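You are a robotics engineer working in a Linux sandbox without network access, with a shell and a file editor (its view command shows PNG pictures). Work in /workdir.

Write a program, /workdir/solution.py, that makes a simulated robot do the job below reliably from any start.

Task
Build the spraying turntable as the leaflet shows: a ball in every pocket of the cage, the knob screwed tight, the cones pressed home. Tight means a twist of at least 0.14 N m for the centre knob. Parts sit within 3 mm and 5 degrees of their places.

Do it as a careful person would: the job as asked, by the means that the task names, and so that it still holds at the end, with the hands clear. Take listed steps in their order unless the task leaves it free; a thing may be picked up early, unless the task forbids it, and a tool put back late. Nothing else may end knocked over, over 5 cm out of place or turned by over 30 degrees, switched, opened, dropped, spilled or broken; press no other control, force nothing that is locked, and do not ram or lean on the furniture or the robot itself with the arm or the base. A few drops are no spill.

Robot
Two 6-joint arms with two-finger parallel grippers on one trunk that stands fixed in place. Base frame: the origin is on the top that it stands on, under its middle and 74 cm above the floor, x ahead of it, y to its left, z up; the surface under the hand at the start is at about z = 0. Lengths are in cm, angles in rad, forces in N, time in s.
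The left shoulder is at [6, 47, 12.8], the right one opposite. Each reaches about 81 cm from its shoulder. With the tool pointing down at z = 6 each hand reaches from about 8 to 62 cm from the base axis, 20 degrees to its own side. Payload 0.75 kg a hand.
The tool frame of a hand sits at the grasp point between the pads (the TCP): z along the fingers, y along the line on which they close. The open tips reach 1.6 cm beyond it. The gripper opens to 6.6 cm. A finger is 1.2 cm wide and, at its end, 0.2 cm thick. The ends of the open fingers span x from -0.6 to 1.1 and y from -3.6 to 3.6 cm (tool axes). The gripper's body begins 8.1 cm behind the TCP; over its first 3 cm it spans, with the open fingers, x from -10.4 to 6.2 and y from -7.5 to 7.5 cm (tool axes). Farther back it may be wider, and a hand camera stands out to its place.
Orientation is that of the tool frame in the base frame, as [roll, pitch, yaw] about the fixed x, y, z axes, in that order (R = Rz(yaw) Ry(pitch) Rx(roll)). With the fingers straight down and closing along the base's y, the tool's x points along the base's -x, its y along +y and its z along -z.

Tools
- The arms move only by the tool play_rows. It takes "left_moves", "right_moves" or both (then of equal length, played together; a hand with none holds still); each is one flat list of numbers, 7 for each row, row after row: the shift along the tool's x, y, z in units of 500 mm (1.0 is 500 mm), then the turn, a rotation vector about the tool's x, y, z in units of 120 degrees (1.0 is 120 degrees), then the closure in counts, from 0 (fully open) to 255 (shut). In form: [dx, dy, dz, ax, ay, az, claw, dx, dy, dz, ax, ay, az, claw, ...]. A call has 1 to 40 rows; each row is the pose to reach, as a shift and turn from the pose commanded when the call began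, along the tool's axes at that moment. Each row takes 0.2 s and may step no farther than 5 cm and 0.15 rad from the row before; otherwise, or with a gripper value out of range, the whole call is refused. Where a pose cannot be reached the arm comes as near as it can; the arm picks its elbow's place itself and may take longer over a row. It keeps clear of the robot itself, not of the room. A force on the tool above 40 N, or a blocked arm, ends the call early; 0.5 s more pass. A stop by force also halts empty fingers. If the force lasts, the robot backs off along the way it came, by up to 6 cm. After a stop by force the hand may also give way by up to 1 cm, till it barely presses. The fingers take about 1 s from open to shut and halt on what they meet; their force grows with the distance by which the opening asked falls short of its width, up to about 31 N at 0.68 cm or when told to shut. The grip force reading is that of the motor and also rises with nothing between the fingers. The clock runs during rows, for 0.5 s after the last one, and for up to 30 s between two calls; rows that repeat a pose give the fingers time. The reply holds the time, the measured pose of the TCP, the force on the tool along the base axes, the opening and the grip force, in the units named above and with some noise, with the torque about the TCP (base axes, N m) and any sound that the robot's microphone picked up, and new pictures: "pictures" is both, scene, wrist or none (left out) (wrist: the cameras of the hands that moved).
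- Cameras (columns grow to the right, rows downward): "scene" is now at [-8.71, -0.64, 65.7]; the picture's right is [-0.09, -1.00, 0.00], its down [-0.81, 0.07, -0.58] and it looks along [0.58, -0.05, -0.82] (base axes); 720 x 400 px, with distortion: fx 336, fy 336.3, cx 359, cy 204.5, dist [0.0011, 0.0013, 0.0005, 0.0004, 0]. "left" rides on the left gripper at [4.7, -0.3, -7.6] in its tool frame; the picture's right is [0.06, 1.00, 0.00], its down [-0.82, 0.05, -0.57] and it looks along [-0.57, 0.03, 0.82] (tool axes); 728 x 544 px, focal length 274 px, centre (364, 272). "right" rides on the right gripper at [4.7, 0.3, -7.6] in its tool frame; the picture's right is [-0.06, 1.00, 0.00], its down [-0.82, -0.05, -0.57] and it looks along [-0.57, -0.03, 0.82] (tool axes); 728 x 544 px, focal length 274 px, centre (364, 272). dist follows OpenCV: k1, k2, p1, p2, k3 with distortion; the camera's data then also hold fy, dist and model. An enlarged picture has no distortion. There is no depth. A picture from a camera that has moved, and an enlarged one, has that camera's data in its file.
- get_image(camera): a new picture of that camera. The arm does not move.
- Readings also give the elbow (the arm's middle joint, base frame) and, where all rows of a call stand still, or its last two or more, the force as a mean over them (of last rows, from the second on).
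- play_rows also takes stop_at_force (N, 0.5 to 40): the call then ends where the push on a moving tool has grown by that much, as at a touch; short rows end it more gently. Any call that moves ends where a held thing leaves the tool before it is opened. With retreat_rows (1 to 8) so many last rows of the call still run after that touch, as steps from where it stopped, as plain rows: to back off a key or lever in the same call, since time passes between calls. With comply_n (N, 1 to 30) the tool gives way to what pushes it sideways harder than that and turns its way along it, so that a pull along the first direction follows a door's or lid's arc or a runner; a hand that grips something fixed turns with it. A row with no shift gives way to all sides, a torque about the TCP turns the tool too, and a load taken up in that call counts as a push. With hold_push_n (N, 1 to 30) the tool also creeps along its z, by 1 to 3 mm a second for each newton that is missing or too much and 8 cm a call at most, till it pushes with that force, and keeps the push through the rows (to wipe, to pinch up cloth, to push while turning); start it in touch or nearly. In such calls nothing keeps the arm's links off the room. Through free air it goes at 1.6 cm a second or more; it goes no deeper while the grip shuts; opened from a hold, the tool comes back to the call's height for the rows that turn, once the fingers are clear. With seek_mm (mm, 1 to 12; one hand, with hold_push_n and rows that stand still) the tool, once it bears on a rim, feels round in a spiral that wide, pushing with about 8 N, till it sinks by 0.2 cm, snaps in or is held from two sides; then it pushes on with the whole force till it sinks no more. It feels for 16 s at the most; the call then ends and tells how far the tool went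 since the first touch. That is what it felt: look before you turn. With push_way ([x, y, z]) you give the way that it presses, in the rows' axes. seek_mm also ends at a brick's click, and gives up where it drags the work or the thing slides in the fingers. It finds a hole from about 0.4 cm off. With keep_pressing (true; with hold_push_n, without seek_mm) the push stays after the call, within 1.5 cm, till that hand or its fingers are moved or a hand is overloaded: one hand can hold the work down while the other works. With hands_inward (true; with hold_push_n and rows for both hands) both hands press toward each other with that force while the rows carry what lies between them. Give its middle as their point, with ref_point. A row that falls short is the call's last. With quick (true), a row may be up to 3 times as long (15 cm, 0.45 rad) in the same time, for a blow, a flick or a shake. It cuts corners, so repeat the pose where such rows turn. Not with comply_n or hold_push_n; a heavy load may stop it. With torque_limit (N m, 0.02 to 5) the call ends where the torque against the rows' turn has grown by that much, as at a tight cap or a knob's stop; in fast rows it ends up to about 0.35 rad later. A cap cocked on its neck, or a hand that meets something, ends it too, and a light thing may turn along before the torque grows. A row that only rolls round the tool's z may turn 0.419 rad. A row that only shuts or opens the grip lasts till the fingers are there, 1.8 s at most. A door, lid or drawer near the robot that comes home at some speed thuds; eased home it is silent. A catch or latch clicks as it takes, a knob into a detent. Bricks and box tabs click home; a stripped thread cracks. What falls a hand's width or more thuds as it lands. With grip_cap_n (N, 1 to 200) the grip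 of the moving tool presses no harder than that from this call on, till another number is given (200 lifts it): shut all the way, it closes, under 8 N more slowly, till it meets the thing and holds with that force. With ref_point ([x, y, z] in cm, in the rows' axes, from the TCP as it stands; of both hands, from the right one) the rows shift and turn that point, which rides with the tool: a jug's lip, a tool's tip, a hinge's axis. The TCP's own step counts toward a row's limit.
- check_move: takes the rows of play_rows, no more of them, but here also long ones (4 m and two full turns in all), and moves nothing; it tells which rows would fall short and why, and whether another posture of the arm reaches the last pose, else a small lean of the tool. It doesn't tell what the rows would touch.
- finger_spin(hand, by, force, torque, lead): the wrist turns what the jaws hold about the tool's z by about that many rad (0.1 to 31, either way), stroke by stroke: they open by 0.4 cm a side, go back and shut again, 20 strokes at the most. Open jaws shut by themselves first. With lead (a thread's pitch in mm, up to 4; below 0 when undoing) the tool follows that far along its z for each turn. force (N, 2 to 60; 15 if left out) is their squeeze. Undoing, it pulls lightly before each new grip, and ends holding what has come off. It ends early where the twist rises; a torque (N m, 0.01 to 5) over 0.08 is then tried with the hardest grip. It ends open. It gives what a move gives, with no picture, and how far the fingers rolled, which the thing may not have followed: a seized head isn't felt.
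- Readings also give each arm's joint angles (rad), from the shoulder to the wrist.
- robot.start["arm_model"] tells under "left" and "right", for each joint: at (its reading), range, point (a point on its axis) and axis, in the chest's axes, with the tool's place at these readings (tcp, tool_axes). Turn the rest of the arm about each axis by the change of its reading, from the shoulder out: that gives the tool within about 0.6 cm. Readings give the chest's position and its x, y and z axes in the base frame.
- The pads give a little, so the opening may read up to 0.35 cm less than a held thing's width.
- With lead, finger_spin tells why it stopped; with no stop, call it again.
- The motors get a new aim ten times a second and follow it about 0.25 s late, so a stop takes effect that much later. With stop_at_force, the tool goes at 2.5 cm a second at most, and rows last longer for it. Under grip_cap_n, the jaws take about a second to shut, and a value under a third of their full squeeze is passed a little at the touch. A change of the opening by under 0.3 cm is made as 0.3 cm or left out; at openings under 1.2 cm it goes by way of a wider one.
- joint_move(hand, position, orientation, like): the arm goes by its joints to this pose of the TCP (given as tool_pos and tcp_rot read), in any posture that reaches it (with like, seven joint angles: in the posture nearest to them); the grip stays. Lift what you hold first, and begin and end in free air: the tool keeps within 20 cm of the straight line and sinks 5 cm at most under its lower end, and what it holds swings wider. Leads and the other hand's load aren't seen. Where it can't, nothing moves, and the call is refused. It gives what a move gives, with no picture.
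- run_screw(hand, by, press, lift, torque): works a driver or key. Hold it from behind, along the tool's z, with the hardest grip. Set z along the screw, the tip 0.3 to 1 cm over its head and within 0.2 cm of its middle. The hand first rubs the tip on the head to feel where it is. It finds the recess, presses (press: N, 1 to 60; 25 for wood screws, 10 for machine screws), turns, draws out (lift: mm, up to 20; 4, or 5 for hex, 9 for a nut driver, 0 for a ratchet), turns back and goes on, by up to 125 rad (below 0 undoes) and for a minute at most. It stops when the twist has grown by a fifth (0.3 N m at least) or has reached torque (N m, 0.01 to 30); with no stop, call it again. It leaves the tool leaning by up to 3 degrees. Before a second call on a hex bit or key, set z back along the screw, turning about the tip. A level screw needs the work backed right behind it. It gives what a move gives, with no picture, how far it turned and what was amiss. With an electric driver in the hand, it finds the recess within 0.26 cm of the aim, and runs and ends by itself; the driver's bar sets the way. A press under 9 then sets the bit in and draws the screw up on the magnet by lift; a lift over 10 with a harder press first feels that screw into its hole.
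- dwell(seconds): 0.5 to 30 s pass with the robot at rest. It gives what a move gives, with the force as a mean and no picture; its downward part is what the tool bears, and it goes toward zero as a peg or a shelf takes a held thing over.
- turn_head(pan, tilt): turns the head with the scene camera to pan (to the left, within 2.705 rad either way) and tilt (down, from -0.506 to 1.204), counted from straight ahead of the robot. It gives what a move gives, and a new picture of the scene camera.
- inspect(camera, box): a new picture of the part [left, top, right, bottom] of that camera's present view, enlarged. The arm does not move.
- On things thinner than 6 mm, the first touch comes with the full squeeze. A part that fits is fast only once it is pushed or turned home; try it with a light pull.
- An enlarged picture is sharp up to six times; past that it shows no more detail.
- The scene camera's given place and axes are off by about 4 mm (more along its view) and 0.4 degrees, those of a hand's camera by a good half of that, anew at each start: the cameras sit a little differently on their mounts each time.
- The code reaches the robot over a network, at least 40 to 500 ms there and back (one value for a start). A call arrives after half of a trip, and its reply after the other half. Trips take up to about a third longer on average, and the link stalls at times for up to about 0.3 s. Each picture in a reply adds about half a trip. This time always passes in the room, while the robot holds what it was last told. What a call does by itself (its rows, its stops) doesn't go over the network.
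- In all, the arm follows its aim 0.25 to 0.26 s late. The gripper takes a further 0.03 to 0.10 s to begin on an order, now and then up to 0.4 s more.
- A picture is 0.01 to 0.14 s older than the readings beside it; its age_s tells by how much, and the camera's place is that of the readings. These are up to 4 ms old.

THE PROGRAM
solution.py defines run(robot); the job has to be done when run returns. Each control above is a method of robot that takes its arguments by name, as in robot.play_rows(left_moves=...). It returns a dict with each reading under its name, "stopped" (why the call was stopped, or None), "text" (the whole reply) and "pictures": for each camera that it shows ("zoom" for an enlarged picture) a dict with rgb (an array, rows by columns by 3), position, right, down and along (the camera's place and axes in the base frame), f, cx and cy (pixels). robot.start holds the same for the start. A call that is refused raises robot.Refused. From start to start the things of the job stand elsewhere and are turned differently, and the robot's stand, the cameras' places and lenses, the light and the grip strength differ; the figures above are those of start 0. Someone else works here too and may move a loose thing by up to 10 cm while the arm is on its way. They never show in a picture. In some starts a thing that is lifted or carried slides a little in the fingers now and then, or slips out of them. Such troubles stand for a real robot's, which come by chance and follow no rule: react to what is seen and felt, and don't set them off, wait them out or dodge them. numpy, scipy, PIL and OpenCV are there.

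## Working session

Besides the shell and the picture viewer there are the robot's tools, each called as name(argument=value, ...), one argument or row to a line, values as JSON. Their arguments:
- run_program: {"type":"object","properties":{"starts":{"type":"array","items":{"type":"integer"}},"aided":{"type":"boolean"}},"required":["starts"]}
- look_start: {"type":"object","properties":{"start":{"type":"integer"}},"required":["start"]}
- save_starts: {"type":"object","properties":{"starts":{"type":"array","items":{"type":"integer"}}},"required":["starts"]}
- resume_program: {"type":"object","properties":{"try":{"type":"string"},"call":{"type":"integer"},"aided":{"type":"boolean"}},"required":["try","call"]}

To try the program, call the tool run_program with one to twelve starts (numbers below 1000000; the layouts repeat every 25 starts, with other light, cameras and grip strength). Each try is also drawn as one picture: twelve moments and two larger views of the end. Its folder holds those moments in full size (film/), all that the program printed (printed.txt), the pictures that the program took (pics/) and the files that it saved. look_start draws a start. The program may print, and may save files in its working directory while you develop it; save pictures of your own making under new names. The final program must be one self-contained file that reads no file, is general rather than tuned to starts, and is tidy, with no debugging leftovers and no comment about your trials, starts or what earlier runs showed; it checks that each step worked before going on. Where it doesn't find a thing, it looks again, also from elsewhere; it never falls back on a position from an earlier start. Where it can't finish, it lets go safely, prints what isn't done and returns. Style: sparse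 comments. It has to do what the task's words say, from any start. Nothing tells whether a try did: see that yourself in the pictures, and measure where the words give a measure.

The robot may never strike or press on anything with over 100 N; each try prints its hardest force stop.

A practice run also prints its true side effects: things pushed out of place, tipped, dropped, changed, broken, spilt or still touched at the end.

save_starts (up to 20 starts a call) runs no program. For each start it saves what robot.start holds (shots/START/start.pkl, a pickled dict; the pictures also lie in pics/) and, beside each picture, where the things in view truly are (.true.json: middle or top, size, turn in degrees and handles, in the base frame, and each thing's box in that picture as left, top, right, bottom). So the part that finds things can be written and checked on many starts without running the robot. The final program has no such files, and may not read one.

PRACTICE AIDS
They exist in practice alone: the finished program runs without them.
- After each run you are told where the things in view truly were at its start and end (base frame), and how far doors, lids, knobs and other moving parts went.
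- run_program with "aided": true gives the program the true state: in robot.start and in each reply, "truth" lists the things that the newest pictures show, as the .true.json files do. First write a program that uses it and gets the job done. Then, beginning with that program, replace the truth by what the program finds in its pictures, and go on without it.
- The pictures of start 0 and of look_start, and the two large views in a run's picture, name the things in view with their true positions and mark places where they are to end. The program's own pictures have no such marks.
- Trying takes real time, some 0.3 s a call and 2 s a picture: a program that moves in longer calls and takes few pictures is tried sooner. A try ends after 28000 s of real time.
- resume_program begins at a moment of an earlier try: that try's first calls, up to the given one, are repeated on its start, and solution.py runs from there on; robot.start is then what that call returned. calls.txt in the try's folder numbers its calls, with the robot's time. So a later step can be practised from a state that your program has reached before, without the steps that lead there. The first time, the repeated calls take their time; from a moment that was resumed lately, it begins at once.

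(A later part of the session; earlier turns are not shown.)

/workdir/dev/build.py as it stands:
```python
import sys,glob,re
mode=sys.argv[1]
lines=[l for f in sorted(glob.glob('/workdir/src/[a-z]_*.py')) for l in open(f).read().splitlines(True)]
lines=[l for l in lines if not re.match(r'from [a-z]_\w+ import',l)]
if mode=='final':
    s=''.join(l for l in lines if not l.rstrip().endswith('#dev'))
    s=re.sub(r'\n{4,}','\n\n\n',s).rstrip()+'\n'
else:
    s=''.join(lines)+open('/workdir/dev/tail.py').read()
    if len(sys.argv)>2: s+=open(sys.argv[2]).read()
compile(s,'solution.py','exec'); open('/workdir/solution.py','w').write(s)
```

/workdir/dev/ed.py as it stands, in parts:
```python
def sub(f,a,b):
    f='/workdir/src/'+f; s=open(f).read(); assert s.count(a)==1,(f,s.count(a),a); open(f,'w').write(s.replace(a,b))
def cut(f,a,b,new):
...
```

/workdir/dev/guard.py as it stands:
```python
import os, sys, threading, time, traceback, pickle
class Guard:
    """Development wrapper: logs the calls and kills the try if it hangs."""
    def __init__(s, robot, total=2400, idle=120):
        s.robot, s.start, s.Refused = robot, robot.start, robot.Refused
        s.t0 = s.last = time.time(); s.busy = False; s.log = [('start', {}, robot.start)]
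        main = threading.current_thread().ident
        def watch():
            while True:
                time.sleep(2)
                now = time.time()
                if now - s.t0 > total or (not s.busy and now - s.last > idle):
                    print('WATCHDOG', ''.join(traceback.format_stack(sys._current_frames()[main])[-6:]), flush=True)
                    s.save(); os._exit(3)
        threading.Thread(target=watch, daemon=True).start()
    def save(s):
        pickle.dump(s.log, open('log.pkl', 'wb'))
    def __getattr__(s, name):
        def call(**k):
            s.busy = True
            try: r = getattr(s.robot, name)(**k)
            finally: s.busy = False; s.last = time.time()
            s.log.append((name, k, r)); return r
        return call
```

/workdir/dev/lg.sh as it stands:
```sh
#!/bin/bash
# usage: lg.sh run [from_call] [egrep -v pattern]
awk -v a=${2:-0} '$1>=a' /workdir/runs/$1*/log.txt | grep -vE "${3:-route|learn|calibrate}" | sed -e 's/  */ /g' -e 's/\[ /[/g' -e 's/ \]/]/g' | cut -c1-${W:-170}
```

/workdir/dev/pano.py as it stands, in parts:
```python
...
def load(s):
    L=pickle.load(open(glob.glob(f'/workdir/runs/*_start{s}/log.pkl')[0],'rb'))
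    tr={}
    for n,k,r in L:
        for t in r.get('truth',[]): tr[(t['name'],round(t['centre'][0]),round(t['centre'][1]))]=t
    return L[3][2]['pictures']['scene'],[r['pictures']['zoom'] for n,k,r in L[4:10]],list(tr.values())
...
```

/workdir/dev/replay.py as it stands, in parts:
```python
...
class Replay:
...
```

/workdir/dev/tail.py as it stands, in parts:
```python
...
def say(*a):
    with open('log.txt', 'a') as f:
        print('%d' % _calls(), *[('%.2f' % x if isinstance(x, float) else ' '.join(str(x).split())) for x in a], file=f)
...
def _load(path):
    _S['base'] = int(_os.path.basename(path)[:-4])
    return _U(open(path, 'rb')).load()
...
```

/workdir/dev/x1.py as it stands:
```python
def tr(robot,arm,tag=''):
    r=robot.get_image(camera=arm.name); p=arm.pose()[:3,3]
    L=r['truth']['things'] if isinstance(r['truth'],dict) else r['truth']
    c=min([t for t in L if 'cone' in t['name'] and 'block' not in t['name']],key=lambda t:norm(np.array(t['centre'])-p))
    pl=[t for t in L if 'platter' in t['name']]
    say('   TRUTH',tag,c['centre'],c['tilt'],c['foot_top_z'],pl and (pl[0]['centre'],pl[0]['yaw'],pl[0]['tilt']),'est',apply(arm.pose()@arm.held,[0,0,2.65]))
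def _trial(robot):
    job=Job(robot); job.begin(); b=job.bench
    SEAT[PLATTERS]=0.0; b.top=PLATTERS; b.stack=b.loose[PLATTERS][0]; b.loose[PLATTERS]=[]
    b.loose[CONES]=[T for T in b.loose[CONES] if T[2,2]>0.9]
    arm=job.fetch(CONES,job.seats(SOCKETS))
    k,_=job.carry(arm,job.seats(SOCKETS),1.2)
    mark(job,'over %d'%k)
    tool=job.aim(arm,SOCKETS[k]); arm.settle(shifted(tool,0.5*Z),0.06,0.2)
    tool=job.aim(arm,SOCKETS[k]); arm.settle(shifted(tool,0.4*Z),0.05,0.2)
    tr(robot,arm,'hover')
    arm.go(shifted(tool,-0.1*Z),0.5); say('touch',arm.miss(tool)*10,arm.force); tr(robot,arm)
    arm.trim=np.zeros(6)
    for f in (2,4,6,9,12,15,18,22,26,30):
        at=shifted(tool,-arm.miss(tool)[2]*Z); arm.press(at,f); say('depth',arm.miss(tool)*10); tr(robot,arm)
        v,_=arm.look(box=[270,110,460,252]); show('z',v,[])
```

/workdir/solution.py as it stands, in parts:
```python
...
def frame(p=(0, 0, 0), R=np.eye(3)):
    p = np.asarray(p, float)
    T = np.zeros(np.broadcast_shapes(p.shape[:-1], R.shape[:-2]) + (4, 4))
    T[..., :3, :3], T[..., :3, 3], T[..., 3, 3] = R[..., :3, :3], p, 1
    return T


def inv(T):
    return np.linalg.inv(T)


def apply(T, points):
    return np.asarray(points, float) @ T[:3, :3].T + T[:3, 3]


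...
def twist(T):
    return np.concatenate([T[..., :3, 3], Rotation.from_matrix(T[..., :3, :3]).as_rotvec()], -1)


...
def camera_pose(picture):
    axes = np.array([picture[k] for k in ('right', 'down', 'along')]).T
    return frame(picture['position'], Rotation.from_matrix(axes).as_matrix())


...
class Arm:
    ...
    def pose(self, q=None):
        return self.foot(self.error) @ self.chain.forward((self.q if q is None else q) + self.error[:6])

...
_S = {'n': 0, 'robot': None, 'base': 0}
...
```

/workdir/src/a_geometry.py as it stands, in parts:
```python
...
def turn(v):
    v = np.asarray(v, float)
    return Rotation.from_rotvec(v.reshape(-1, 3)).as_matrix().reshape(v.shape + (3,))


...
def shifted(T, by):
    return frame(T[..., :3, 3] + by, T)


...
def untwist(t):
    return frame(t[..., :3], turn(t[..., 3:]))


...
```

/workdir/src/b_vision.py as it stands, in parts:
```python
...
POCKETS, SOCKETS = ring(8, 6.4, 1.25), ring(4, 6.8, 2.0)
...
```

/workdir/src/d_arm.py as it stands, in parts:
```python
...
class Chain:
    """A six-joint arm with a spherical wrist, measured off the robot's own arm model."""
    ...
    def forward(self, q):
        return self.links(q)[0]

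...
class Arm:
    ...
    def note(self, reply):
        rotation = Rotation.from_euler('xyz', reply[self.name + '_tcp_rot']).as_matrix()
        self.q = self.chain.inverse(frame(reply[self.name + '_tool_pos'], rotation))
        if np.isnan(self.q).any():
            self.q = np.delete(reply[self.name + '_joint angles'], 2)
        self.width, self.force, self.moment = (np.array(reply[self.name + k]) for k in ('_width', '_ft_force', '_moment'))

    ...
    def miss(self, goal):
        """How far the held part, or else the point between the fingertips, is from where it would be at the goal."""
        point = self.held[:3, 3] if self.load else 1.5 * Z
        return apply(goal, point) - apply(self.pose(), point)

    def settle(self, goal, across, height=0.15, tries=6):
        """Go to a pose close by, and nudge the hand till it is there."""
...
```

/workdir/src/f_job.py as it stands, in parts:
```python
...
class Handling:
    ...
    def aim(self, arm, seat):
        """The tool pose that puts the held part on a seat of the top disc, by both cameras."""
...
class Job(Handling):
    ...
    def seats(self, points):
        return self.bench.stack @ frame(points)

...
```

run_program(
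  starts=[8],
  aided=true,
)

```text
start 8: the program ran to its end; ended at 133 s after 94 calls; force stops 0; side effects: tt cone2 is still touched; picture: runs/024_start8/film.png
truly, at the start (base frame, cm): ball cage middle [28.5, 23.4, 1.2], turned -91.0 degrees; turntable platter middle [27.1, -29.0, 1.4], turned 142.0 degrees; steel ball middle [57.3, 41.4, 1.3], turned -18.0 degrees; steel ball middle [30.4, 39.5, 1.3], turned -41.0 degrees; steel ball middle [44.9, 5.9, 1.3], turned -158.0 degrees; steel ball middle [35.3, 41.8, 1.3], turned -170.0 degrees; steel ball middle [40.1, 12.1, 1.3], turned 32.0 degrees; steel ball middle [41.3, 21.5, 1.3], turned -70.0 degrees; steel ball middle [43.8, 39.3, 1.3], turned 12.0 degrees; steel ball middle [57.7, 33.8, 1.3], turned -124.0 degrees; centre knob middle [44.7, -15.1, 0.9], turned -60.0 degrees; paint cone middle [46.1, -5.7, 1.3], turned -76.0 degrees; paint cone middle [46.8, -28.7, 3.3], turned -99.0 degrees; paint cone middle [46.0, -33.6, 3.3], turned -99.0 degrees; paint cone middle [56.4, -36.1, 1.3], turned 15.0 degrees; turntable base middle [32.0, -1.0, 3.8], turned -90.0 degrees
truly, at the end (base frame, cm): ball cage middle [28.5, 23.4, 1.2], turned -91.0 degrees; turntable platter middle [27.1, -29.0, 1.4], turned 142.0 degrees; steel ball middle [57.3, 41.4, 1.3], turned -18.0 degrees; steel ball middle [30.4, 39.5, 1.3], turned -41.0 degrees; steel ball middle [44.9, 5.9, 1.3], turned -158.0 degrees; steel ball middle [35.3, 41.8, 1.3], turned -170.0 degrees; steel ball middle [40.1, 12.1, 1.3], turned 32.0 degrees; steel ball middle [41.3, 21.5, 1.3], turned -70.0 degrees; steel ball middle [43.8, 39.3, 1.3], turned 12.0 degrees; steel ball middle [57.7, 33.8, 1.3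], turned -124.0 degrees; centre knob middle [44.7, -15.1, 0.9], turned -60.0 degrees; paint cone middle [46.1, -5.7, 1.3], turned -76.0 degrees; paint cone middle [34.0, -28.0, 4.6], turned -63.0 degrees; paint cone middle [56.4, -36.1, 1.3], turned 15.0 degrees; cone block middle [46.4, -31.1, 0.8], turned -98.0 degrees; turntable base middle [32.0, -1.0, 3.8], turned -90.0 degrees
```

```bash
cd /workdir && W=200 dev/lg.sh 024 40 | tail -70
```

```text
40 plan cone 0.11 right [46.92 -28.65 0.65] lean 0.00 False
41 arrive right [3.39 -5.21 -6.1 -1.48 1.67 5.42] [-1. 1. -1. 1. -1. 1.] [0. 18.13 8.78 40.32 22.2 0.] None [0. -0.89 -0.55 0.03 0.01 0.]
42 cone seen 0.99 [-0.04 -0.02 -0.07] [0. 0. 1.] [0. 0. 1.]
45 grip 2.44 [-0.01 -0.01 2.93]
46 carry 0.00 0 [0. -0. -1.]
47 arrive right [-2.95 2.41 2.17 2.5 -1.28 -4.62] [1. -1. 1. -0.93 -1. -1.] [0. 19.02 10.2 40.23 22.26 0.] cone [0. -0.67 -0.5 0.02 0.01 -0.]
47 ===== over 0 clock 90.80 real 64.71
49 aim [0.43 0.81 0.45 0.63] hand [-0.41 -0.3 -0.39 0. 0.13 0.01] stack [0. 0.13 0.19 -0.04 -0.1 0.01] grip [0.11 0.69 0.98 0.38 -0.35 0.]
50 settle [0.77 0.78 1.87] [1.32 -4.33 -1.63 -1.23 0.08 2.04]
51 settle [0.22 0.83 -0.99] [1.38 5.44 -3.4 0.56 0.62 0.83]
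52 settle [0.89 -0.08 -0.56] [-0.99 2.08 -4.51 -1.17 3.79 -0.61]
53 settle [2.06 0.55 2.09] [-2.33 -7.55 -0.4 0.48 -4.73 -2.57]
54 settle [-0.84 -0.62 -1.96] [0.82 2.81 4.01 -1.68 -3.59 3.11]
55 settle [-2.46 -1.66 -1.83] [-0.31 3.17 2.97 0.47 6.41 1.16]
57 aim [0.4 0.8 0.52 0.64] hand [-0.31 -0.26 -0.33 0.03 0.15 0.06] stack [-0. -0.01 0.18 -0.05 -0.1 -0.] grip [0.11 -0.02 0.27 0.17 0.6 0.]
58 settle [1.35 2.93 3.43] [5.62 -5.91 -5.87 -1.06 0.91 7.11]
59 settle [1.68 0.21 -1.03] [-3.36 6.2 -4.29 1.99 -2.01 -6.18]
60 settle [-0.61 0.13 -0.41] [0.91 -3.72 2.55 0.68 -0.8 0.67]
61 settle [-0.32 -0.32 0.13] [1.26 -3.66 2.81 -2.68 -1.24 2.84]
62 TRUTH hover [33.9, -28.0, 5.0] 1 [2.3, 7.7] ([27.1, -29.0, 1.4], 142.0, 0) est [33.96 -28.14 5.04]
63 touch [-1.46 -0.46 -0.35] [1.1 -0.1 9.4]
64 TRUTH [34.0, -27.9, 4.7] 0 [2.0, 7.3] ([27.1, -29.0, 1.4], 142.0, 0) est [34.06 -28.13 4.68]
65 press 2 [2.2 0.9 10.3] [-1.44 -0.41 0.01] [1.45 -1.7 2.3 -0.2 3. 2.71] 2.44
65 depth [-1.44 -0.41 -0.34]
66 TRUTH [34.0, -27.9, 4.7] 0 [2.0, 7.3] ([27.1, -29.0, 1.4], 142.0, 0) est [34.05 -28.14 4.68]
68 press 4 [5.6 1.5 5.6] [-1.48 -0.42 0.23] [1.06 -1.65 1.34 0.51 4.8 -0.] 2.44
68 depth [-1.48 -0.42 -0.35]
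69 TRUTH [34.0, -28.0, 4.7] 0 [2.0, 7.3] ([27.1, -29.0, 1.4], 142.0, 0) est [34.06 -28.14 4.68]
71 press 6 [1.4 0.8 11.] [-1.29 -0.38 0.31] [-0.03 -2.05 1.58 2.11 3.81 -3.95] 2.44
71 depth [-1.29 -0.38 -0.37]
72 TRUTH [34.0, -28.0, 4.7] 1 [2.0, 7.3] ([27.1, -29.0, 1.4], 142.0, 0) est [34.04 -28.14 4.68]
74 press 9 [-2.3 -0.9 17.] [-1.39 -0.36 0.36] [-0. -2.66 2.2 2.39 3.33 2.92] 2.44
74 depth [-1.39 -0.36 -0.27]
75 TRUTH [34.0, -28.0, 4.7] 1 [2.0, 7.3] ([27.1, -29.0, 1.4], 142.0, 0) est [34.05 -28.14 4.67]
77 press 12 [-2.8 -0.3 18.6] [-1.4 -0.34 0.24] [-0.35 -2.71 2.77 3.12 2.35 -0.81] 2.44
77 depth [-1.4 -0.34 -0.27]
78 TRUTH [34.0, -28.0, 4.7] 1 [2.0, 7.3] ([27.1, -29.0, 1.4], 142.0, 0) est [34.05 -28.14 4.68]
80 press 15 [3. 2.2 24.8] [-1.4 -0.24 0.26] [-0.1 -2.6 2.54 3.12 2.45 -0.57] 2.44
80 depth [-1.4 -0.24 -0.27]
81 TRUTH [34.0, -28.0, 4.7] 1 [2.0, 7.3] ([27.1, -29.0, 1.4], 142.0, 0) est [34.05 -28.15 4.68]
83 press 18 [1.9 1.4 27.2] [-1.47 -0.31 0.28] [1.24 -1.74 1.29 0.65 4.66 4.11] 2.44
83 depth [-1.47 -0.31 -0.26]
84 TRUTH [34.0, -28.0, 4.7] 0 [2.0, 7.3] ([27.1, -29.0, 1.4], 142.0, 0) est [34.06 -28.15 4.67]
86 press 22 [0. -0.3 30.5] [-1.37 -0.12 0.32] [1.69 -1.04 0.18 0.4 5.45 -1.25] 2.44
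86 depth [-1.37 -0.12 -0.16]
87 TRUTH [34.0, -28.0, 4.7] 0 [2.0, 7.3] ([27.1, -29.0, 1.4], 142.0, 0) est [34.04 -28.17 4.66]
89 press 26 [3.1 0.9 35.8] [-1.33 0.03 0.43] [-1.76 -0.86 -0.54 7.06 6.06 -3.03] 2.44
89 depth [-1.33 0.03 0.36]
90 TRUTH [34.0, -28.0, 4.7] 0 [2.0, 7.3] ([27.1, -29.0, 1.4], 142.0, 0) est [34.03 -28.17 4.61]
92 press 30 [-1.5 -0.8 36.1] [-1.32 0.13 0.66] [-1.51 -1.15 -1.07 7.02 6.85 -2.7] 2.44
92 depth [-1.32 0.13 0.66]
93 TRUTH [34.0, -28.0, 4.7] 1 [2.0, 7.3] ([27.1, -29.0, 1.4], 142.0, 0) est [34.03 -28.18 4.58]
94 end real 125.23
```

```bash
cd /workdir && python3 - <<'EOF'
s=open('dev/x1.py').read()
head=s[:s.index('def _trial')]
open('dev/x_head.py','w').write(head)
open('dev/x1.py','w').write(head+'''
def _trial(robot):
    job=_load('/workdir/runs/024_start8/state/47.pkl'); b=job.bench; arm=job.arms[1]; k=0
    say(b.stack[:3,3],job.seats(SOCKETS)[k][:3,3])
    tool=job.aim(arm,SOCKETS[k]); arm.settle(shifted(tool,0.3*Z),0.1,0.2,3)
    say(b.stack[:3,3],job.seats(SOCKETS)[k][:3,3])
    tr(robot,arm,'hover')
    for f in (10,15,20,25,30):
        r=robot.play_rows(right_moves=[0,0,0,0,0,0,255]*3,hold_push_n=f,seek_mm=3)
        arm.note(r); say(r['text'][:700]); say('depth',arm.miss(tool)*10,arm.force); tr(robot,arm)
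''')
EOF
python3 dev/build.py dev dev/x1.py
```

```text
(no output)
```

resume_program(
  try="024_start8",
  call=47,
  aided=true,
)

```text
start 8: the program ran to its end; ended at 172 s after 16 calls; force stops 0; side effects: tt cone2 is still touched; picture: runs/025_start8/film.png
truly, at the start (base frame, cm): ball cage middle [28.5, 23.4, 1.2], turned -91.0 degrees; turntable platter middle [27.1, -29.0, 1.4], turned 142.0 degrees; steel ball middle [57.3, 41.4, 1.3], turned -18.0 degrees; steel ball middle [30.4, 39.5, 1.3], turned -41.0 degrees; steel ball middle [44.9, 5.9, 1.3], turned -158.0 degrees; steel ball middle [35.3, 41.8, 1.3], turned -170.0 degrees; steel ball middle [40.1, 12.1, 1.3], turned 32.0 degrees; steel ball middle [41.3, 21.5, 1.3], turned -70.0 degrees; steel ball middle [43.8, 39.3, 1.3], turned 12.0 degrees; steel ball middle [57.7, 33.8, 1.3], turned -124.0 degrees; centre knob middle [44.7, -15.1, 0.9], turned -60.0 degrees; paint cone middle [46.1, -5.7, 1.3], turned -76.0 degrees; paint cone middle [46.8, -28.7, 3.3], turned -99.0 degrees; paint cone middle [46.0, -33.6, 3.3], turned -99.0 degrees; paint cone middle [56.4, -36.1, 1.3], turned 15.0 degrees; turntable base middle [32.0, -1.0, 3.8], turned -90.0 degrees
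truly, at the end (base frame, cm): ball cage middle [28.5, 23.4, 1.2], turned -91.0 degrees; turntable platter middle [27.2, -28.8, 1.4], turned 142.0 degrees; steel ball middle [57.3, 41.4, 1.3], turned -18.0 degrees; steel ball middle [30.4, 39.5, 1.3], turned -41.0 degrees; steel ball middle [44.9, 5.9, 1.3], turned -158.0 degrees; steel ball middle [35.3, 41.8, 1.3], turned -170.0 degrees; steel ball middle [40.1, 12.1, 1.3], turned 32.0 degrees; steel ball middle [41.3, 21.5, 1.3], turned -70.0 degrees; steel ball middle [43.8, 39.3, 1.3], turned 12.0 degrees; steel ball middle [57.7, 33.8, 1.3], turned -124.0 degrees; centre knob middle [44.7, -15.1, 0.9], turned -60.0 degrees; paint cone middle [46.1, -5.7, 1.3], turned -76.0 degrees; paint cone middle [33.9, -28.0, 3.7], turned -64.0 degrees; paint cone middle [56.4, -36.1, 1.3], turned 15.0 degrees; cone block middle [46.4, -31.1, 0.8], turned -98.0 degrees; turntable base middle [32.0, -1.0, 3.8], turned -90.0 degrees
```

```bash
cd /workdir && W=520 dev/lg.sh 025 40 | tail -40
```

```text
47 [27.16 -29.05 0.] [33.9 -28.16 2.]
49 aim [0.45 0.82 0.45 0.66] hand [-0.31 -0.18 -0.13 0.03 0.11 0.03] stack [0.03 0.11 0.15 -0.05 -0.08 0.] grip [0.11 0.69 1.01 0.45 -0.26 0.]
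50 settle [1.04 0.81 1.51] [1.49 -1.52 -3.99 -2.13 1.86 2.7]
51 settle [1.43 0.96 1.6] [0.29 -1.4 -4.53 -0.49 0.97 0.66]
52 settle [1.26 -0.66 -0.01] [-3.94 -0.58 0.82 0.42 -4.14 -5.42]
52 [27.16 -29.03 3.9] [33.91 -28.15 5.9]
53 TRUTH hover [33.8, -27.9, 4.9] 1 [2.3, 7.6] ([27.1, -29.0, 1.4], 142.0, 0) est [33.81 -28.1 4.96]
54 clock: 103.9 left_tool_pos: [35.6, 50.04, 32.57] left_tcp_rot: [3.11, 0.033, -3.132] left_ft_force: [-0.2, -0.7, 0.1] left_mean force: [0.77, -0.02, 0.13] left_moment: [0.01, -0.04, -0.02] left_width: 6.61 left_grasp_force: 0.0 left_joint angles: [-0.084, -0.18, 0.0, 1.442, -0.03, 1.845, -0.082] left_elbow: [6.5, 47.0, 43.4] right_tool_pos: [33.83, -28.44, 4.69] right_tcp_rot: [-3.093, 0.044, -0.234] right_ft_force: [-3.5, -1.3, -2.9] right_mean force: [1.08, 0.55, 9.53] right_moment: [0.1, -0.26, 0.04] right_wi
54 depth [-2.22 2.27 5.03] [-3.5 -1.3 -2.9]
55 TRUTH [34.1, -28.3, 4.1] 2 [1.4, 6.8] ([27.2, -29.1, 1.4], 142.0, 0) est [34.09 -28.45 4.16]
56 clock: 119.2 left_tool_pos: [35.58, 50.04, 32.59] left_tcp_rot: [3.11, 0.033, -3.132] left_ft_force: [0.9, 0.0, 0.0] left_mean force: [0.57, -0.01, 0.18] left_moment: [-0.03, 0.02, 0.02] left_width: 6.61 left_grasp_force: 0.0 left_joint angles: [-0.084, -0.18, 0.0, 1.442, -0.03, 1.845, -0.082] left_elbow: [6.5, 47.0, 43.4] right_tool_pos: [33.9, -28.23, 4.31] right_tcp_rot: [-3.089, 0.028, -0.231] right_ft_force: [3.9, 1.0, 3.4] right_mean force: [-0.45, -0.98, 10.41] right_moment: [-0.1, 0.32, 0.04] right_width
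56 depth [-3.34 -0.29 8.64] [3.9 1. 3.4]
57 TRUTH [34.1, -28.0, 3.8] 1 [1.1, 6.5] ([27.4, -28.9, 1.4], 143.0, 0) est [34.16 -28.2 3.8]
58 clock: 136.9 left_tool_pos: [35.59, 50.05, 32.59] left_tcp_rot: [3.11, 0.035, -3.131] left_ft_force: [0.6, -0.5, 0.6] left_mean force: [0.32, 0.0, 0.04] left_moment: [0.0, 0.01, -0.02] left_width: 6.61 left_grasp_force: 0.0 left_joint angles: [-0.084, -0.182, 0.0, 1.442, -0.03, 1.845, -0.082] left_elbow: [6.5, 47.0, 43.4] right_tool_pos: [34.05, -28.66, 4.19] right_tcp_rot: [-3.07, 0.007, -0.236] right_ft_force: [6.7, -0.6, 11.2] right_mean force: [0.67, 0.24, 10.43] right_moment: [-0.31, 0.23, -0.03] right_widt
58 depth [-5.33 3.33 9.63] [6.7 -0.6 11.2]
59 TRUTH [34.3, -28.4, 3.7] 2 [1.0, 6.4] ([27.6, -29.2, 1.4], 143.0, 0) est [34.29 -28.6 3.69]
60 clock: 154.2 left_tool_pos: [35.59, 50.06, 32.6] left_tcp_rot: [3.11, 0.035, -3.131] left_ft_force: [-0.3, 0.0, -0.1] left_mean force: [0.17, 0.0, 0.13] left_moment: [-0.02, 0.01, -0.02] left_width: 6.61 left_grasp_force: 0.1 left_joint angles: [-0.084, -0.182, 0.0, 1.442, -0.03, 1.845, -0.082] left_elbow: [6.41, 47.0, 43.39] right_tool_pos: [33.77, -28.49, 4.18] right_tcp_rot: [-3.074, 0.007, -0.251] right_ft_force: [-4.8, -7.2, 13.6] right_mean force: [0.35, -0.71, 10.59] right_moment: [-0.02, -0.19, 0.05] rig
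60 depth [-2.61 1.64 9.7] [-4.8 -7.2 13.6]
61 TRUTH [34.0, -28.2, 3.7] 1 [1.0, 6.4] ([27.3, -29.1, 1.4], 143.0, 0) est [34.02 -28.42 3.69]
62 clock: 171.6 left_tool_pos: [35.58, 50.06, 32.61] left_tcp_rot: [3.11, 0.035, -3.131] left_ft_force: [-0.3, -0.5, 0.4] left_mean force: [0.12, 0.03, 0.03] left_moment: [-0.01, -0.01, -0.05] left_width: 6.61 left_grasp_force: 0.2 left_joint angles: [-0.084, -0.182, 0.0, 1.442, -0.03, 1.845, -0.082] left_elbow: [6.41, 47.0, 43.39] right_tool_pos: [33.65, -28.23, 4.14] right_tcp_rot: [-3.079, 0.008, -0.251] right_ft_force: [-4.7, -8.8, 13.7] right_mean force: [-0.67, -1.11, 10.58] right_moment: [-0.01, -0.15, 0.05]
62 depth [-1.42 -0.92 10.09] [-4.7 -8.8 13.7]
63 TRUTH [33.9, -28.0, 3.7] 1 [1.0, 6.3] ([27.2, -28.8, 1.4], 142.0, 0) est [33.91 -28.15 3.65]
63 end real 120.43
```

```bash
cd /workdir && python3 -c "
import pickle
L=pickle.load(open('runs/025_start8/log.pkl','rb'))
for n,k,r in L:
    if 'seek_mm' in k:
        t=r['text']; i=t.find('head pan'); print(k['hold_push_n'],r['stopped'],'|',[l for l in t.splitlines() if not l.startswith(('left','right','chest','head','clock','truth'))][:3])
"
```

```text
10 stopped in row 3 (right hand): it sank and bears again, or is held from two sides; the commanded pose is now the measured one | ['the right tool went since the first touch: [-0.16, -0.69, -0.55]', 'stopped in row 3 (right hand): it sank and bears again, or is held from two sides; the commanded pose is now the measured one']
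15 stopped in row 3 (right hand): it sank and bears again, or is held from two sides; the commanded pose is now the measured one | ['the right tool went since the first touch: [-0.02, 0.2, -0.35]', 'heard: snap', 'stopped in row 3 (right hand): it sank and bears again, or is held from two sides; the commanded pose is now the measured one']
20 None | ['the right tool went since the first touch: [0.02, -0.47, -0.1]']
25 None | ['the right tool went since the first touch: [-0.23, 0.2, -0.01]']
30 None | ['the right tool went since the first touch: [-0.14, 0.23, -0.01]']
```

```bash
cd /workdir && ls runs/025_start8/seen runs/024_start8/seen | tail -32; python3 - <<'EOF'
import cv2,glob
f=sorted(glob.glob('/workdir/runs/025_start8/seen/*aim*'))
ims=[cv2.imread(x) for x in f]
print([i.shape for i in ims])
import numpy as np
H=max(i.shape[0] for i in ims)
cv2.imwrite('/workdir/m1.png',np.hstack([np.pad(i,((0,H-i.shape[0]),(0,0),(0,0))) for i in ims]))
EOF
```

```text
014_3_cal.jpg
016_4_cal.jpg
018_5_cal.jpg
020_6_cal.jpg
022_7_cal.jpg
024_8_cal.jpg
028_9_cal.jpg
030_0_cal.jpg
032_1_cal.jpg
034_2_cal.jpg
036_3_cal.jpg
038_4_cal.jpg
040_5_cal.jpg
042_6_take.jpg
049_7_aim.jpg
049_8_aim.jpg
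057_0_aim.jpg
057_9_aim.jpg
067_1_z.jpg
070_2_z.jpg
073_3_z.jpg
076_4_z.jpg
079_5_z.jpg
082_6_z.jpg
085_7_z.jpg
088_8_z.jpg
091_9_z.jpg
094_0_z.jpg

runs/025_start8/seen:
049_1_aim.jpg
049_2_aim.jpg
[(544, 728, 3), (399, 720, 3)]
```

View /workdir/m1.png

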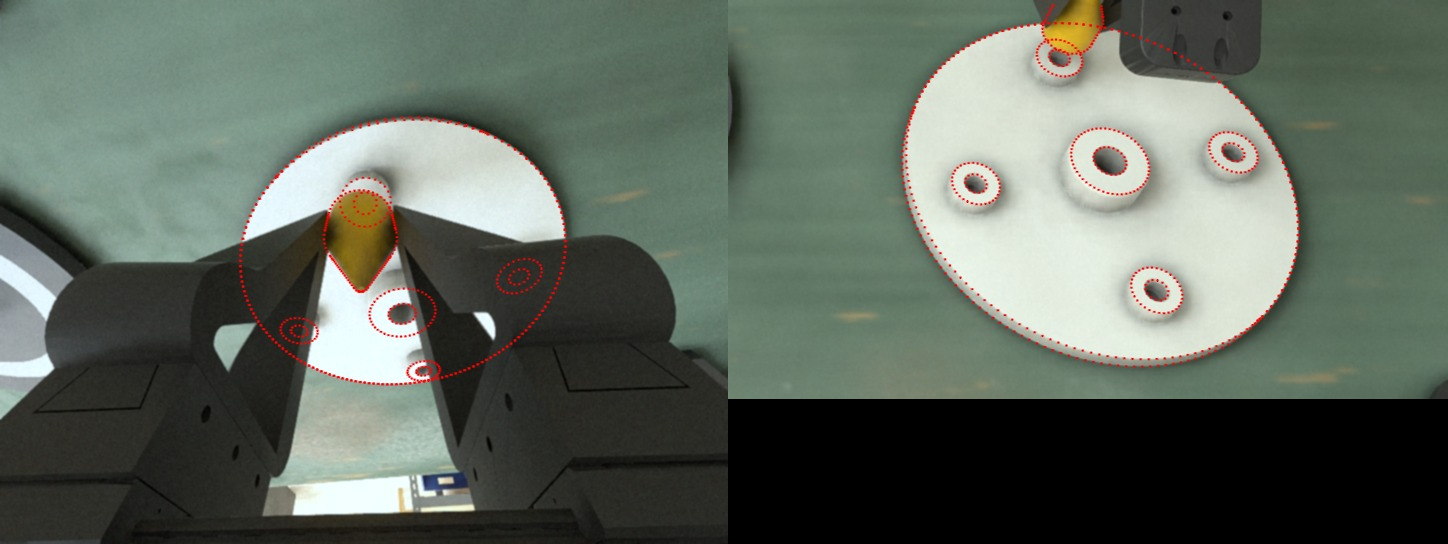

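```bash
cd /workdir && python3 - <<'EOF'
import cv2,glob
import numpy as np
f=sorted(glob.glob('/workdir/runs/025_start8/seen/*aim*'))
a,b=[cv2.imread(x) for x in f]
z=cv2.imread(sorted(glob.glob('/workdir/runs/024_start8/seen/*_z*'))[0])
A=cv2.resize(a[160:305,305:425],None,fx=4,fy=4,interpolation=cv2.INTER_CUBIC)
B=cv2.resize(b[0:97,285:395],None,fx=6,fy=6,interpolation=cv2.INTER_CUBIC)[:580]
cv2.imwrite('/workdir/m1.png',np.hstack([A,B,np.pad(z[:,150:580],((0,36),(0,0),(0,0)))]))
EOF
```

```text
(no output)
```

View /workdir/m1.png

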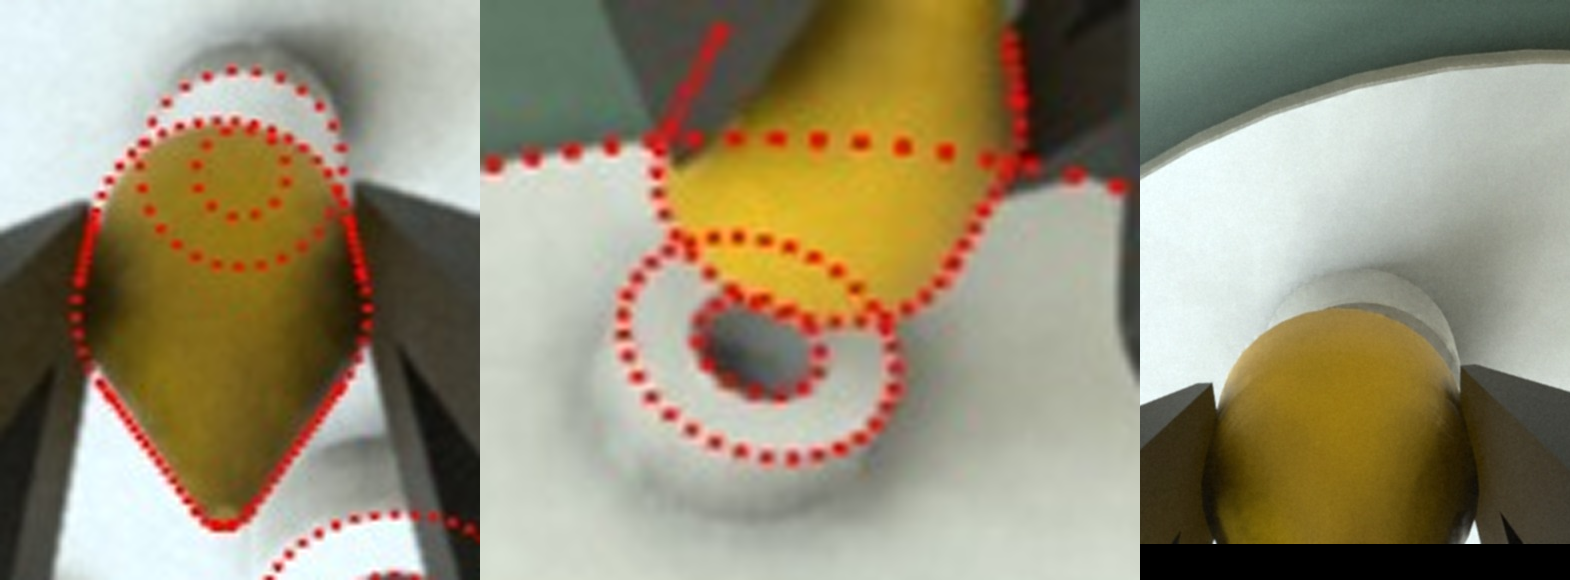

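```bash
cd /workdir && cat dev/replay.py; python3 -c "
import pickle
L=pickle.load(open('runs/024_start8/log.pkl','rb'))
for i,(n,k,r) in enumerate(L):
    if 46<=i<=66:
        T=r.get('truth'); T=T['things'] if isinstance(T,dict) else (T or [])
        c=[(t['centre'],t['tilt']) for t in T if t['name']=='paint cone' and abs(t['centre'][0]-34)<2]
        print(i,n,r.get('right_tool_pos'),r.get('right_tcp_rot'),c)
"
```

```text
"""Offline replay of a try's replies (pictures from pics/)."""
import pickle,glob,os,cv2,numpy as np
class Replay:
    class Refused(Exception): pass
    def __init__(s,run,at=0):
        s.L=pickle.load(open(run+'/log.pkl','rb')); s.run=run; s.k=at
        nums=sorted({int(os.path.basename(f).split('_')[0]) for f in glob.glob(run+'/pics/*.png')})
        s.off=0
        withp=[i for i,(n,k,r) in enumerate(s.L) if r.get('pictures') and i>0]
        s.num=dict(zip(withp[::-1],nums[::-1])); s.num[0]=0
        s.start=s.reply(0)
    def reply(s,i):
        r=dict(s.L[i][2]); P={}
        for c,p in (r.get('pictures') or {}).items():
            f=s.run+'/pics/%03d_%s.png'%(s.num.get(i,0),c)
            if os.path.exists(f): P[c]=dict(p,rgb=cv2.imread(f)[...,::-1].copy())
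        r['pictures']=P; return r
    def __getattr__(s,name):
        def call(**k):
            s.k+=1
            assert s.L[s.k][0]==name,(s.k,s.L[s.k][0],name)
            return s.reply(s.k)
        return call
46 play_rows [46.61, -28.87, 7.01] [-3.138, 0.085, -0.89] []
47 play_rows [33.65, -28.09, 6.44] [-3.105, 0.066, -0.239] [([33.9, -28.0, 5.8], 0)]
48 inspect None None [([33.9, -28.0, 5.8], 0)]
49 get_image None None [([33.9, -28.0, 5.8], 0)]
50 play_rows [33.58, -28.2, 5.5] [-3.117, 0.068, -0.241] [([33.8, -28.1, 4.9], 1)]
51 play_rows [33.61, -28.22, 5.78] [-3.112, 0.061, -0.241] [([33.8, -28.1, 5.2], 1)]
52 play_rows [33.55, -28.13, 5.74] [-3.112, 0.063, -0.241] [([33.8, -28.0, 5.1], 1)]
53 play_rows [33.46, -28.16, 5.48] [-3.123, 0.072, -0.241] [([33.7, -28.0, 4.9], 1)]
54 play_rows [33.72, -28.08, 5.88] [-3.11, 0.062, -0.239] [([34.0, -27.9, 5.3], 1)]
55 play_rows [33.86, -28.0, 5.86] [-3.105, 0.054, -0.239] [([34.1, -27.8, 5.3], 1)]
56 inspect None None [([34.1, -27.9, 5.2], 1)]
57 get_image None None [([34.1, -27.9, 5.2], 1)]
58 play_rows [33.53, -28.38, 5.29] [-3.124, 0.082, -0.237] [([33.8, -28.3, 4.7], 1)]
59 play_rows [33.46, -28.13, 5.73] [-3.119, 0.073, -0.239] [([33.7, -28.0, 5.1], 1)]
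60 play_rows [33.7, -28.12, 5.67] [-3.119, 0.075, -0.237] [([33.9, -28.0, 5.1], 1)]
61 play_rows [33.68, -28.08, 5.62] [-3.117, 0.077, -0.237] [([33.9, -28.0, 5.0], 1)]
62 get_image None None [([33.9, -28.0, 5.0], 1)]
63 play_rows [33.78, -28.08, 5.26] [-3.117, 0.071, -0.237] [([34.0, -27.9, 4.7], 1)]
64 get_image None None [([34.0, -27.9, 4.7], 0)]
65 play_rows [33.78, -28.09, 5.26] [-3.115, 0.071, -0.237] [([34.0, -27.9, 4.7], 0)]
66 get_image None None [([34.0, -27.9, 4.7], 0)]
```

```bash
cd /workdir && cat > dev/t_aim.py <<'EOF'
import sys,os,pickle; sys.path.insert(0,'/workdir/dev'); os.chdir('/tmp')
exec(open('/workdir/solution.py').read())
from replay import Replay
R=Replay('/workdir/runs/024_start8',47); R.log=[0]; _S['robot']=R
job=_load('/workdir/runs/024_start8/state/47.pkl'); b=job.bench; arm=job.arms[1]
say=lambda *a: print(*a)
np.set_printoptions(precision=3)
print('before',(arm.pose()@arm.held)[:3,3],(arm.pose()@arm.held)[:3,2],arm.held[:3,3],arm.held[:3,2])
tool=job.aim(arm,SOCKETS[0])
W=arm.pose()@arm.held
print('after',W[:3,3],W[:3,2],apply(W,[0,0,2.65]),arm.held[:3,3],arm.held[:3,2])
print('goal',(tool@arm.held)[:3,3],(tool@arm.held)[:3,2],job.seats(SOCKETS)[0][:3,3])
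print(arm.error*1e3); print(np.sqrt(np.diag(arm.error_cov))*1e3)
print(b.camera.T[:3,3],b.camera.prior[:3,3],twist(inv(b.camera.prior)@b.camera.T))
EOF
python3 dev/t_aim.py
```

```text
before [ 33.94  -28.074   3.336] [-0.004 -0.     1.   ] [-0.009 -0.     2.932] [ 0.  0. -1.]
aim [0.431 0.811 0.453 0.634] hand [-0.406 -0.305 -0.385  0.004  0.128  0.009] stack [ 0.004  0.134  0.186 -0.043 -0.095  0.009] grip [ 0.111  0.687  0.979  0.378 -0.347  0.001]
after [ 34.014 -27.971   3.222] [ 0.003 -0.01   1.   ] [ 34.022 -27.999   5.872] [-0.008  0.057  3.03 ] [ 0.006  0.007 -1.   ]
goal [ 33.925 -28.179   1.992] [0. 0. 1.] [ 33.902 -28.146   5.9  ]
[  22.699   -0.625    0.972  -80.788  -26.958  -40.17  -421.252  291.111  -58.068   -5.437   -1.694    1.307   28.634   88.345 -542.468   -4.123   -0.383   -0.402]
[11.701  2.126  1.445  0.739  1.568  5.12  36.617 29.751 59.64   1.52   1.543 11.669 19.201 20.13  30.465  1.134  1.031  4.975]
[-8.639 -0.041 65.407] [-8.67  0.01 65.73] [ 0.031 -0.051 -0.323  0.008  0.005 -0.001]
```

```bash
cd /workdir && cat > dev/t_aim.py <<'EOF'
import sys,os,pickle; sys.path.insert(0,'/workdir/dev'); os.chdir('/tmp')
exec(open('/workdir/solution.py').read())
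from replay import Replay
R=Replay('/workdir/runs/024_start8',47); R.log=[0]; _S['robot']=R
job=_load('/workdir/runs/024_start8/state/47.pkl'); b=job.bench; arm=job.arms[1]
np.set_printoptions(precision=2)
last=None
for i,(n,k,r) in enumerate(R.L):
    if 'right_tool_pos' in r: last=frame(r['right_tool_pos'],Rotation.from_euler('xyz',r['right_tcp_rot']).as_matrix())
    P=r.get('pictures') or {}
    if 'right' in P and i<80:
        read=camera_pose(P['right'])@inv(arm.camera)
        print(i,(read[:3,3]-last[:3,3])*10,twist(inv(last)@read)*np.repeat([10,1e3],3))
print(R.L[49][2]['pictures']['right'])
EOF
python3 dev/t_aim.py
```

```text
0 [ 0.  0. -0.] [-0.  0.  0. -0. -0. -0.]
27 [-0.13  0.15  0.08] [ 0.15  0.15  0.01  0.26 -0.16 -2.33]
28 [-0.15  0.14 -0.02] [ 0.11  0.14  0.1   0.33  0.1  -2.27]
30 [0.8  1.65 0.35] [-0.07 -1.79 -0.51  2.95 -2.58 -1.96]
32 [1.77 0.13 0.38] [-0.49 -1.73 -0.18  2.45 -3.28  0.99]
34 [ 0.25  2.21 -0.18] [ 1.97 -0.97 -0.38  1.93 -0.78 -0.41]
36 [1.07 1.72 0.1 ] [-0.11 -2.02 -0.11  2.78 -3.57 -1.84]
38 [0.32 2.05 0.35] [ 1.09 -1.76  0.38  2.65 -3.05 -3.64]
40 [ 0.22  1.54 -0.16] [ 0.83 -1.21 -0.52  3.65 -3.46  0.2 ]
42 [1.82 1.38 0.38] [ 0.08 -2.27 -0.4   1.14 -2.16 -1.48]
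49 [ 0.91  1.51 -0.11] [ 0.53 -1.68  0.13  2.66 -2.17 -0.26]
57 [0.77 1.48 0.03] [ 0.4  -1.63  0.01  2.93 -3.16 -1.43]
62 [0.85 1.76 0.42] [ 0.38 -1.92 -0.41  2.64 -2.82  0.45]
64 [0.95 1.68 0.33] [ 0.51 -1.87 -0.32  3.45 -3.08 -0.32]
66 [0.99 1.78 0.3 ] [ 0.52 -1.97 -0.29  1.58 -2.58 -0.44]
69 [0.93 1.74 0.39] [ 0.47 -1.92 -0.37  1.58 -3.32 -1.27]
72 [1.25 1.75 0.31] [ 0.77 -2.   -0.32  2.33 -2.02 -0.66]
75 [1.04 1.67 0.29] [ 0.6  -1.87 -0.29  2.32 -1.58 -1.33]
78 [1.07 1.59 0.3 ] [ 0.64 -1.8  -0.31  2.71 -1.89 -1.02]
{'position': array([ 38.59, -29.81,  13.65]), 'right': array([-0.3 , -0.95, -0.03]), 'down': array([-0.75,  0.21,  0.63]), 'along': array([-0.59,  0.21, -0.78]), 'f': 273.7, 'cx': 364.0, 'cy': 272.0, 'age_s': 0.031}
```

```bash
cd /workdir && cat > dev/t_cam.py <<'EOF'
import sys,os,pickle; sys.path.insert(0,'/workdir/src')
from d_arm import *
from scipy.optimize import least_squares
np.set_printoptions(precision=2,suppress=True,linewidth=200)
for run in ('014_start3','024_start8'):
  L=pickle.load(open('/workdir/runs/%s/log.pkl'%run,'rb'))
  for name in ('left','right'):
    ch=Chain(L[0][2],name); D=[]
    for i,(n,k,r) in enumerate(L):
        if name+'_tool_pos' in r:
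            last=frame(r[name+'_tool_pos'],Rotation.from_euler('xyz',r[name+'_tcp_rot']).as_matrix()); q=np.delete(r[name+'_joint angles'],2)
        P=r.get('pictures') or {}
        if name in P: D.append((last,camera_pose(P[name]),ch.forward(q)))
    T,C,Q=(np.array(a) for a in zip(*D))
    for label,S in (('tool',T),('joints',Q)):
        c0=inv(S[0])@C[0]
        def res(x,m):
            x=x*m; M=S@c0@untwist(x[:6]); M=frame(M[:,:3,3]+x[6:9],turn(x[9:])@M[:,:3,:3])
            return (twist(inv(M)@C)*np.repeat([10,1e3],3))
        for m in ([1]*6+[0]*6,[1]*12):
            m=np.array(m); s=least_squares(lambda x:np.r_[(res(x,m)/np.repeat([0.2,1],3)).ravel(),x*.01],np.zeros(12))
            print(run,name,label,len(T),'rms',res(s.x,m).std(0),'base',s.x[6:]*np.repeat([10,1e3],3),'mount',(c0@untwist(s.x[:6]))[:3,3])
EOF
python3 dev/t_cam.py
```

```text
014_start3 left tool 25 rms [0.35 0.32 0.23 1.17 0.8  0.91] base [0. 0. 0. 0. 0. 0.] mount [ 4.68 -0.3  -7.57]
014_start3 left tool 25 rms [0.16 0.2  0.18 1.05 0.63 0.77] base [-0.38  0.28  0.15 -0.35  0.54 -1.81] mount [ 4.69 -0.28 -7.56]
014_start3 left joints 25 rms [0.33 0.37 0.34 1.16 0.86 1.14] base [0. 0. 0. 0. 0. 0.] mount [ 4.67 -0.29 -7.57]
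014_start3 left joints 25 rms [0.23 0.24 0.35 1.09 0.78 1.08] base [-0.34  0.2   0.13 -0.31  0.44 -1.29] mount [ 4.68 -0.28 -7.56]
014_start3 right tool 13 rms [0.46 0.6  0.29 1.13 1.14 0.89] base [0. 0. 0. 0. 0. 0.] mount [ 4.73  0.28 -7.58]
014_start3 right tool 13 rms [0.19 0.24 0.14 1.15 1.02 0.94] base [-0.69 -0.39  0.39 -0.3   0.21  0.12] mount [ 4.7   0.28 -7.54]
014_start3 right joints 13 rms [0.53 0.69 0.5  1.64 1.29 1.16] base [0. 0. 0. 0. 0. 0.] mount [ 4.72  0.29 -7.57]
014_start3 right joints 13 rms [0.21 0.38 0.43 1.54 1.33 1.17] base [-0.73 -0.43  0.59 -0.03  0.36  0.6 ] mount [ 4.69  0.29 -7.51]
024_start8 left tool 9 rms [0.5  0.7  0.36 2.07 1.64 1.27] base [0. 0. 0. 0. 0. 0.] mount [ 4.72 -0.31 -7.58]
024_start8 left tool 9 rms [0.44 0.24 0.3  1.   1.41 0.73] base [ 0.68 -0.2   0.42  0.9   2.02 -0.76] mount [ 4.7  -0.3  -7.54]
024_start8 left joints 9 rms [0.49 0.84 0.29 2.22 1.59 1.5 ] base [0. 0. 0. 0. 0. 0.] mount [ 4.71 -0.31 -7.59]
024_start8 left joints 9 rms [0.33 0.28 0.27 1.4  1.59 1.16] base [ 0.84 -0.03  0.67  0.55  1.91 -0.2 ] mount [ 4.69 -0.3  -7.53]
024_start8 right tool 24 rms [0.65 0.39 0.33 1.1  1.01 0.9 ] base [0. 0. 0. 0. 0. 0.] mount [ 4.71  0.23 -7.59]
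024_start8 right tool 24 rms [0.2  0.17 0.21 0.64 0.74 0.94] base [ 0.47  0.87  0.17  0.98  0.99 -1.06] mount [ 4.7   0.29 -7.57]
024_start8 right joints 24 rms [0.68 0.38 0.34 1.64 1.05 0.91] base [0. 0. 0. 0. 0. 0.] mount [ 4.71  0.23 -7.58]
024_start8 right joints 24 rms [0.26 0.21 0.31 0.88 0.97 0.97] base [ 0.16  0.91  0.32  0.7   1.71 -0.96] mount [ 4.71  0.29 -7.56]
```

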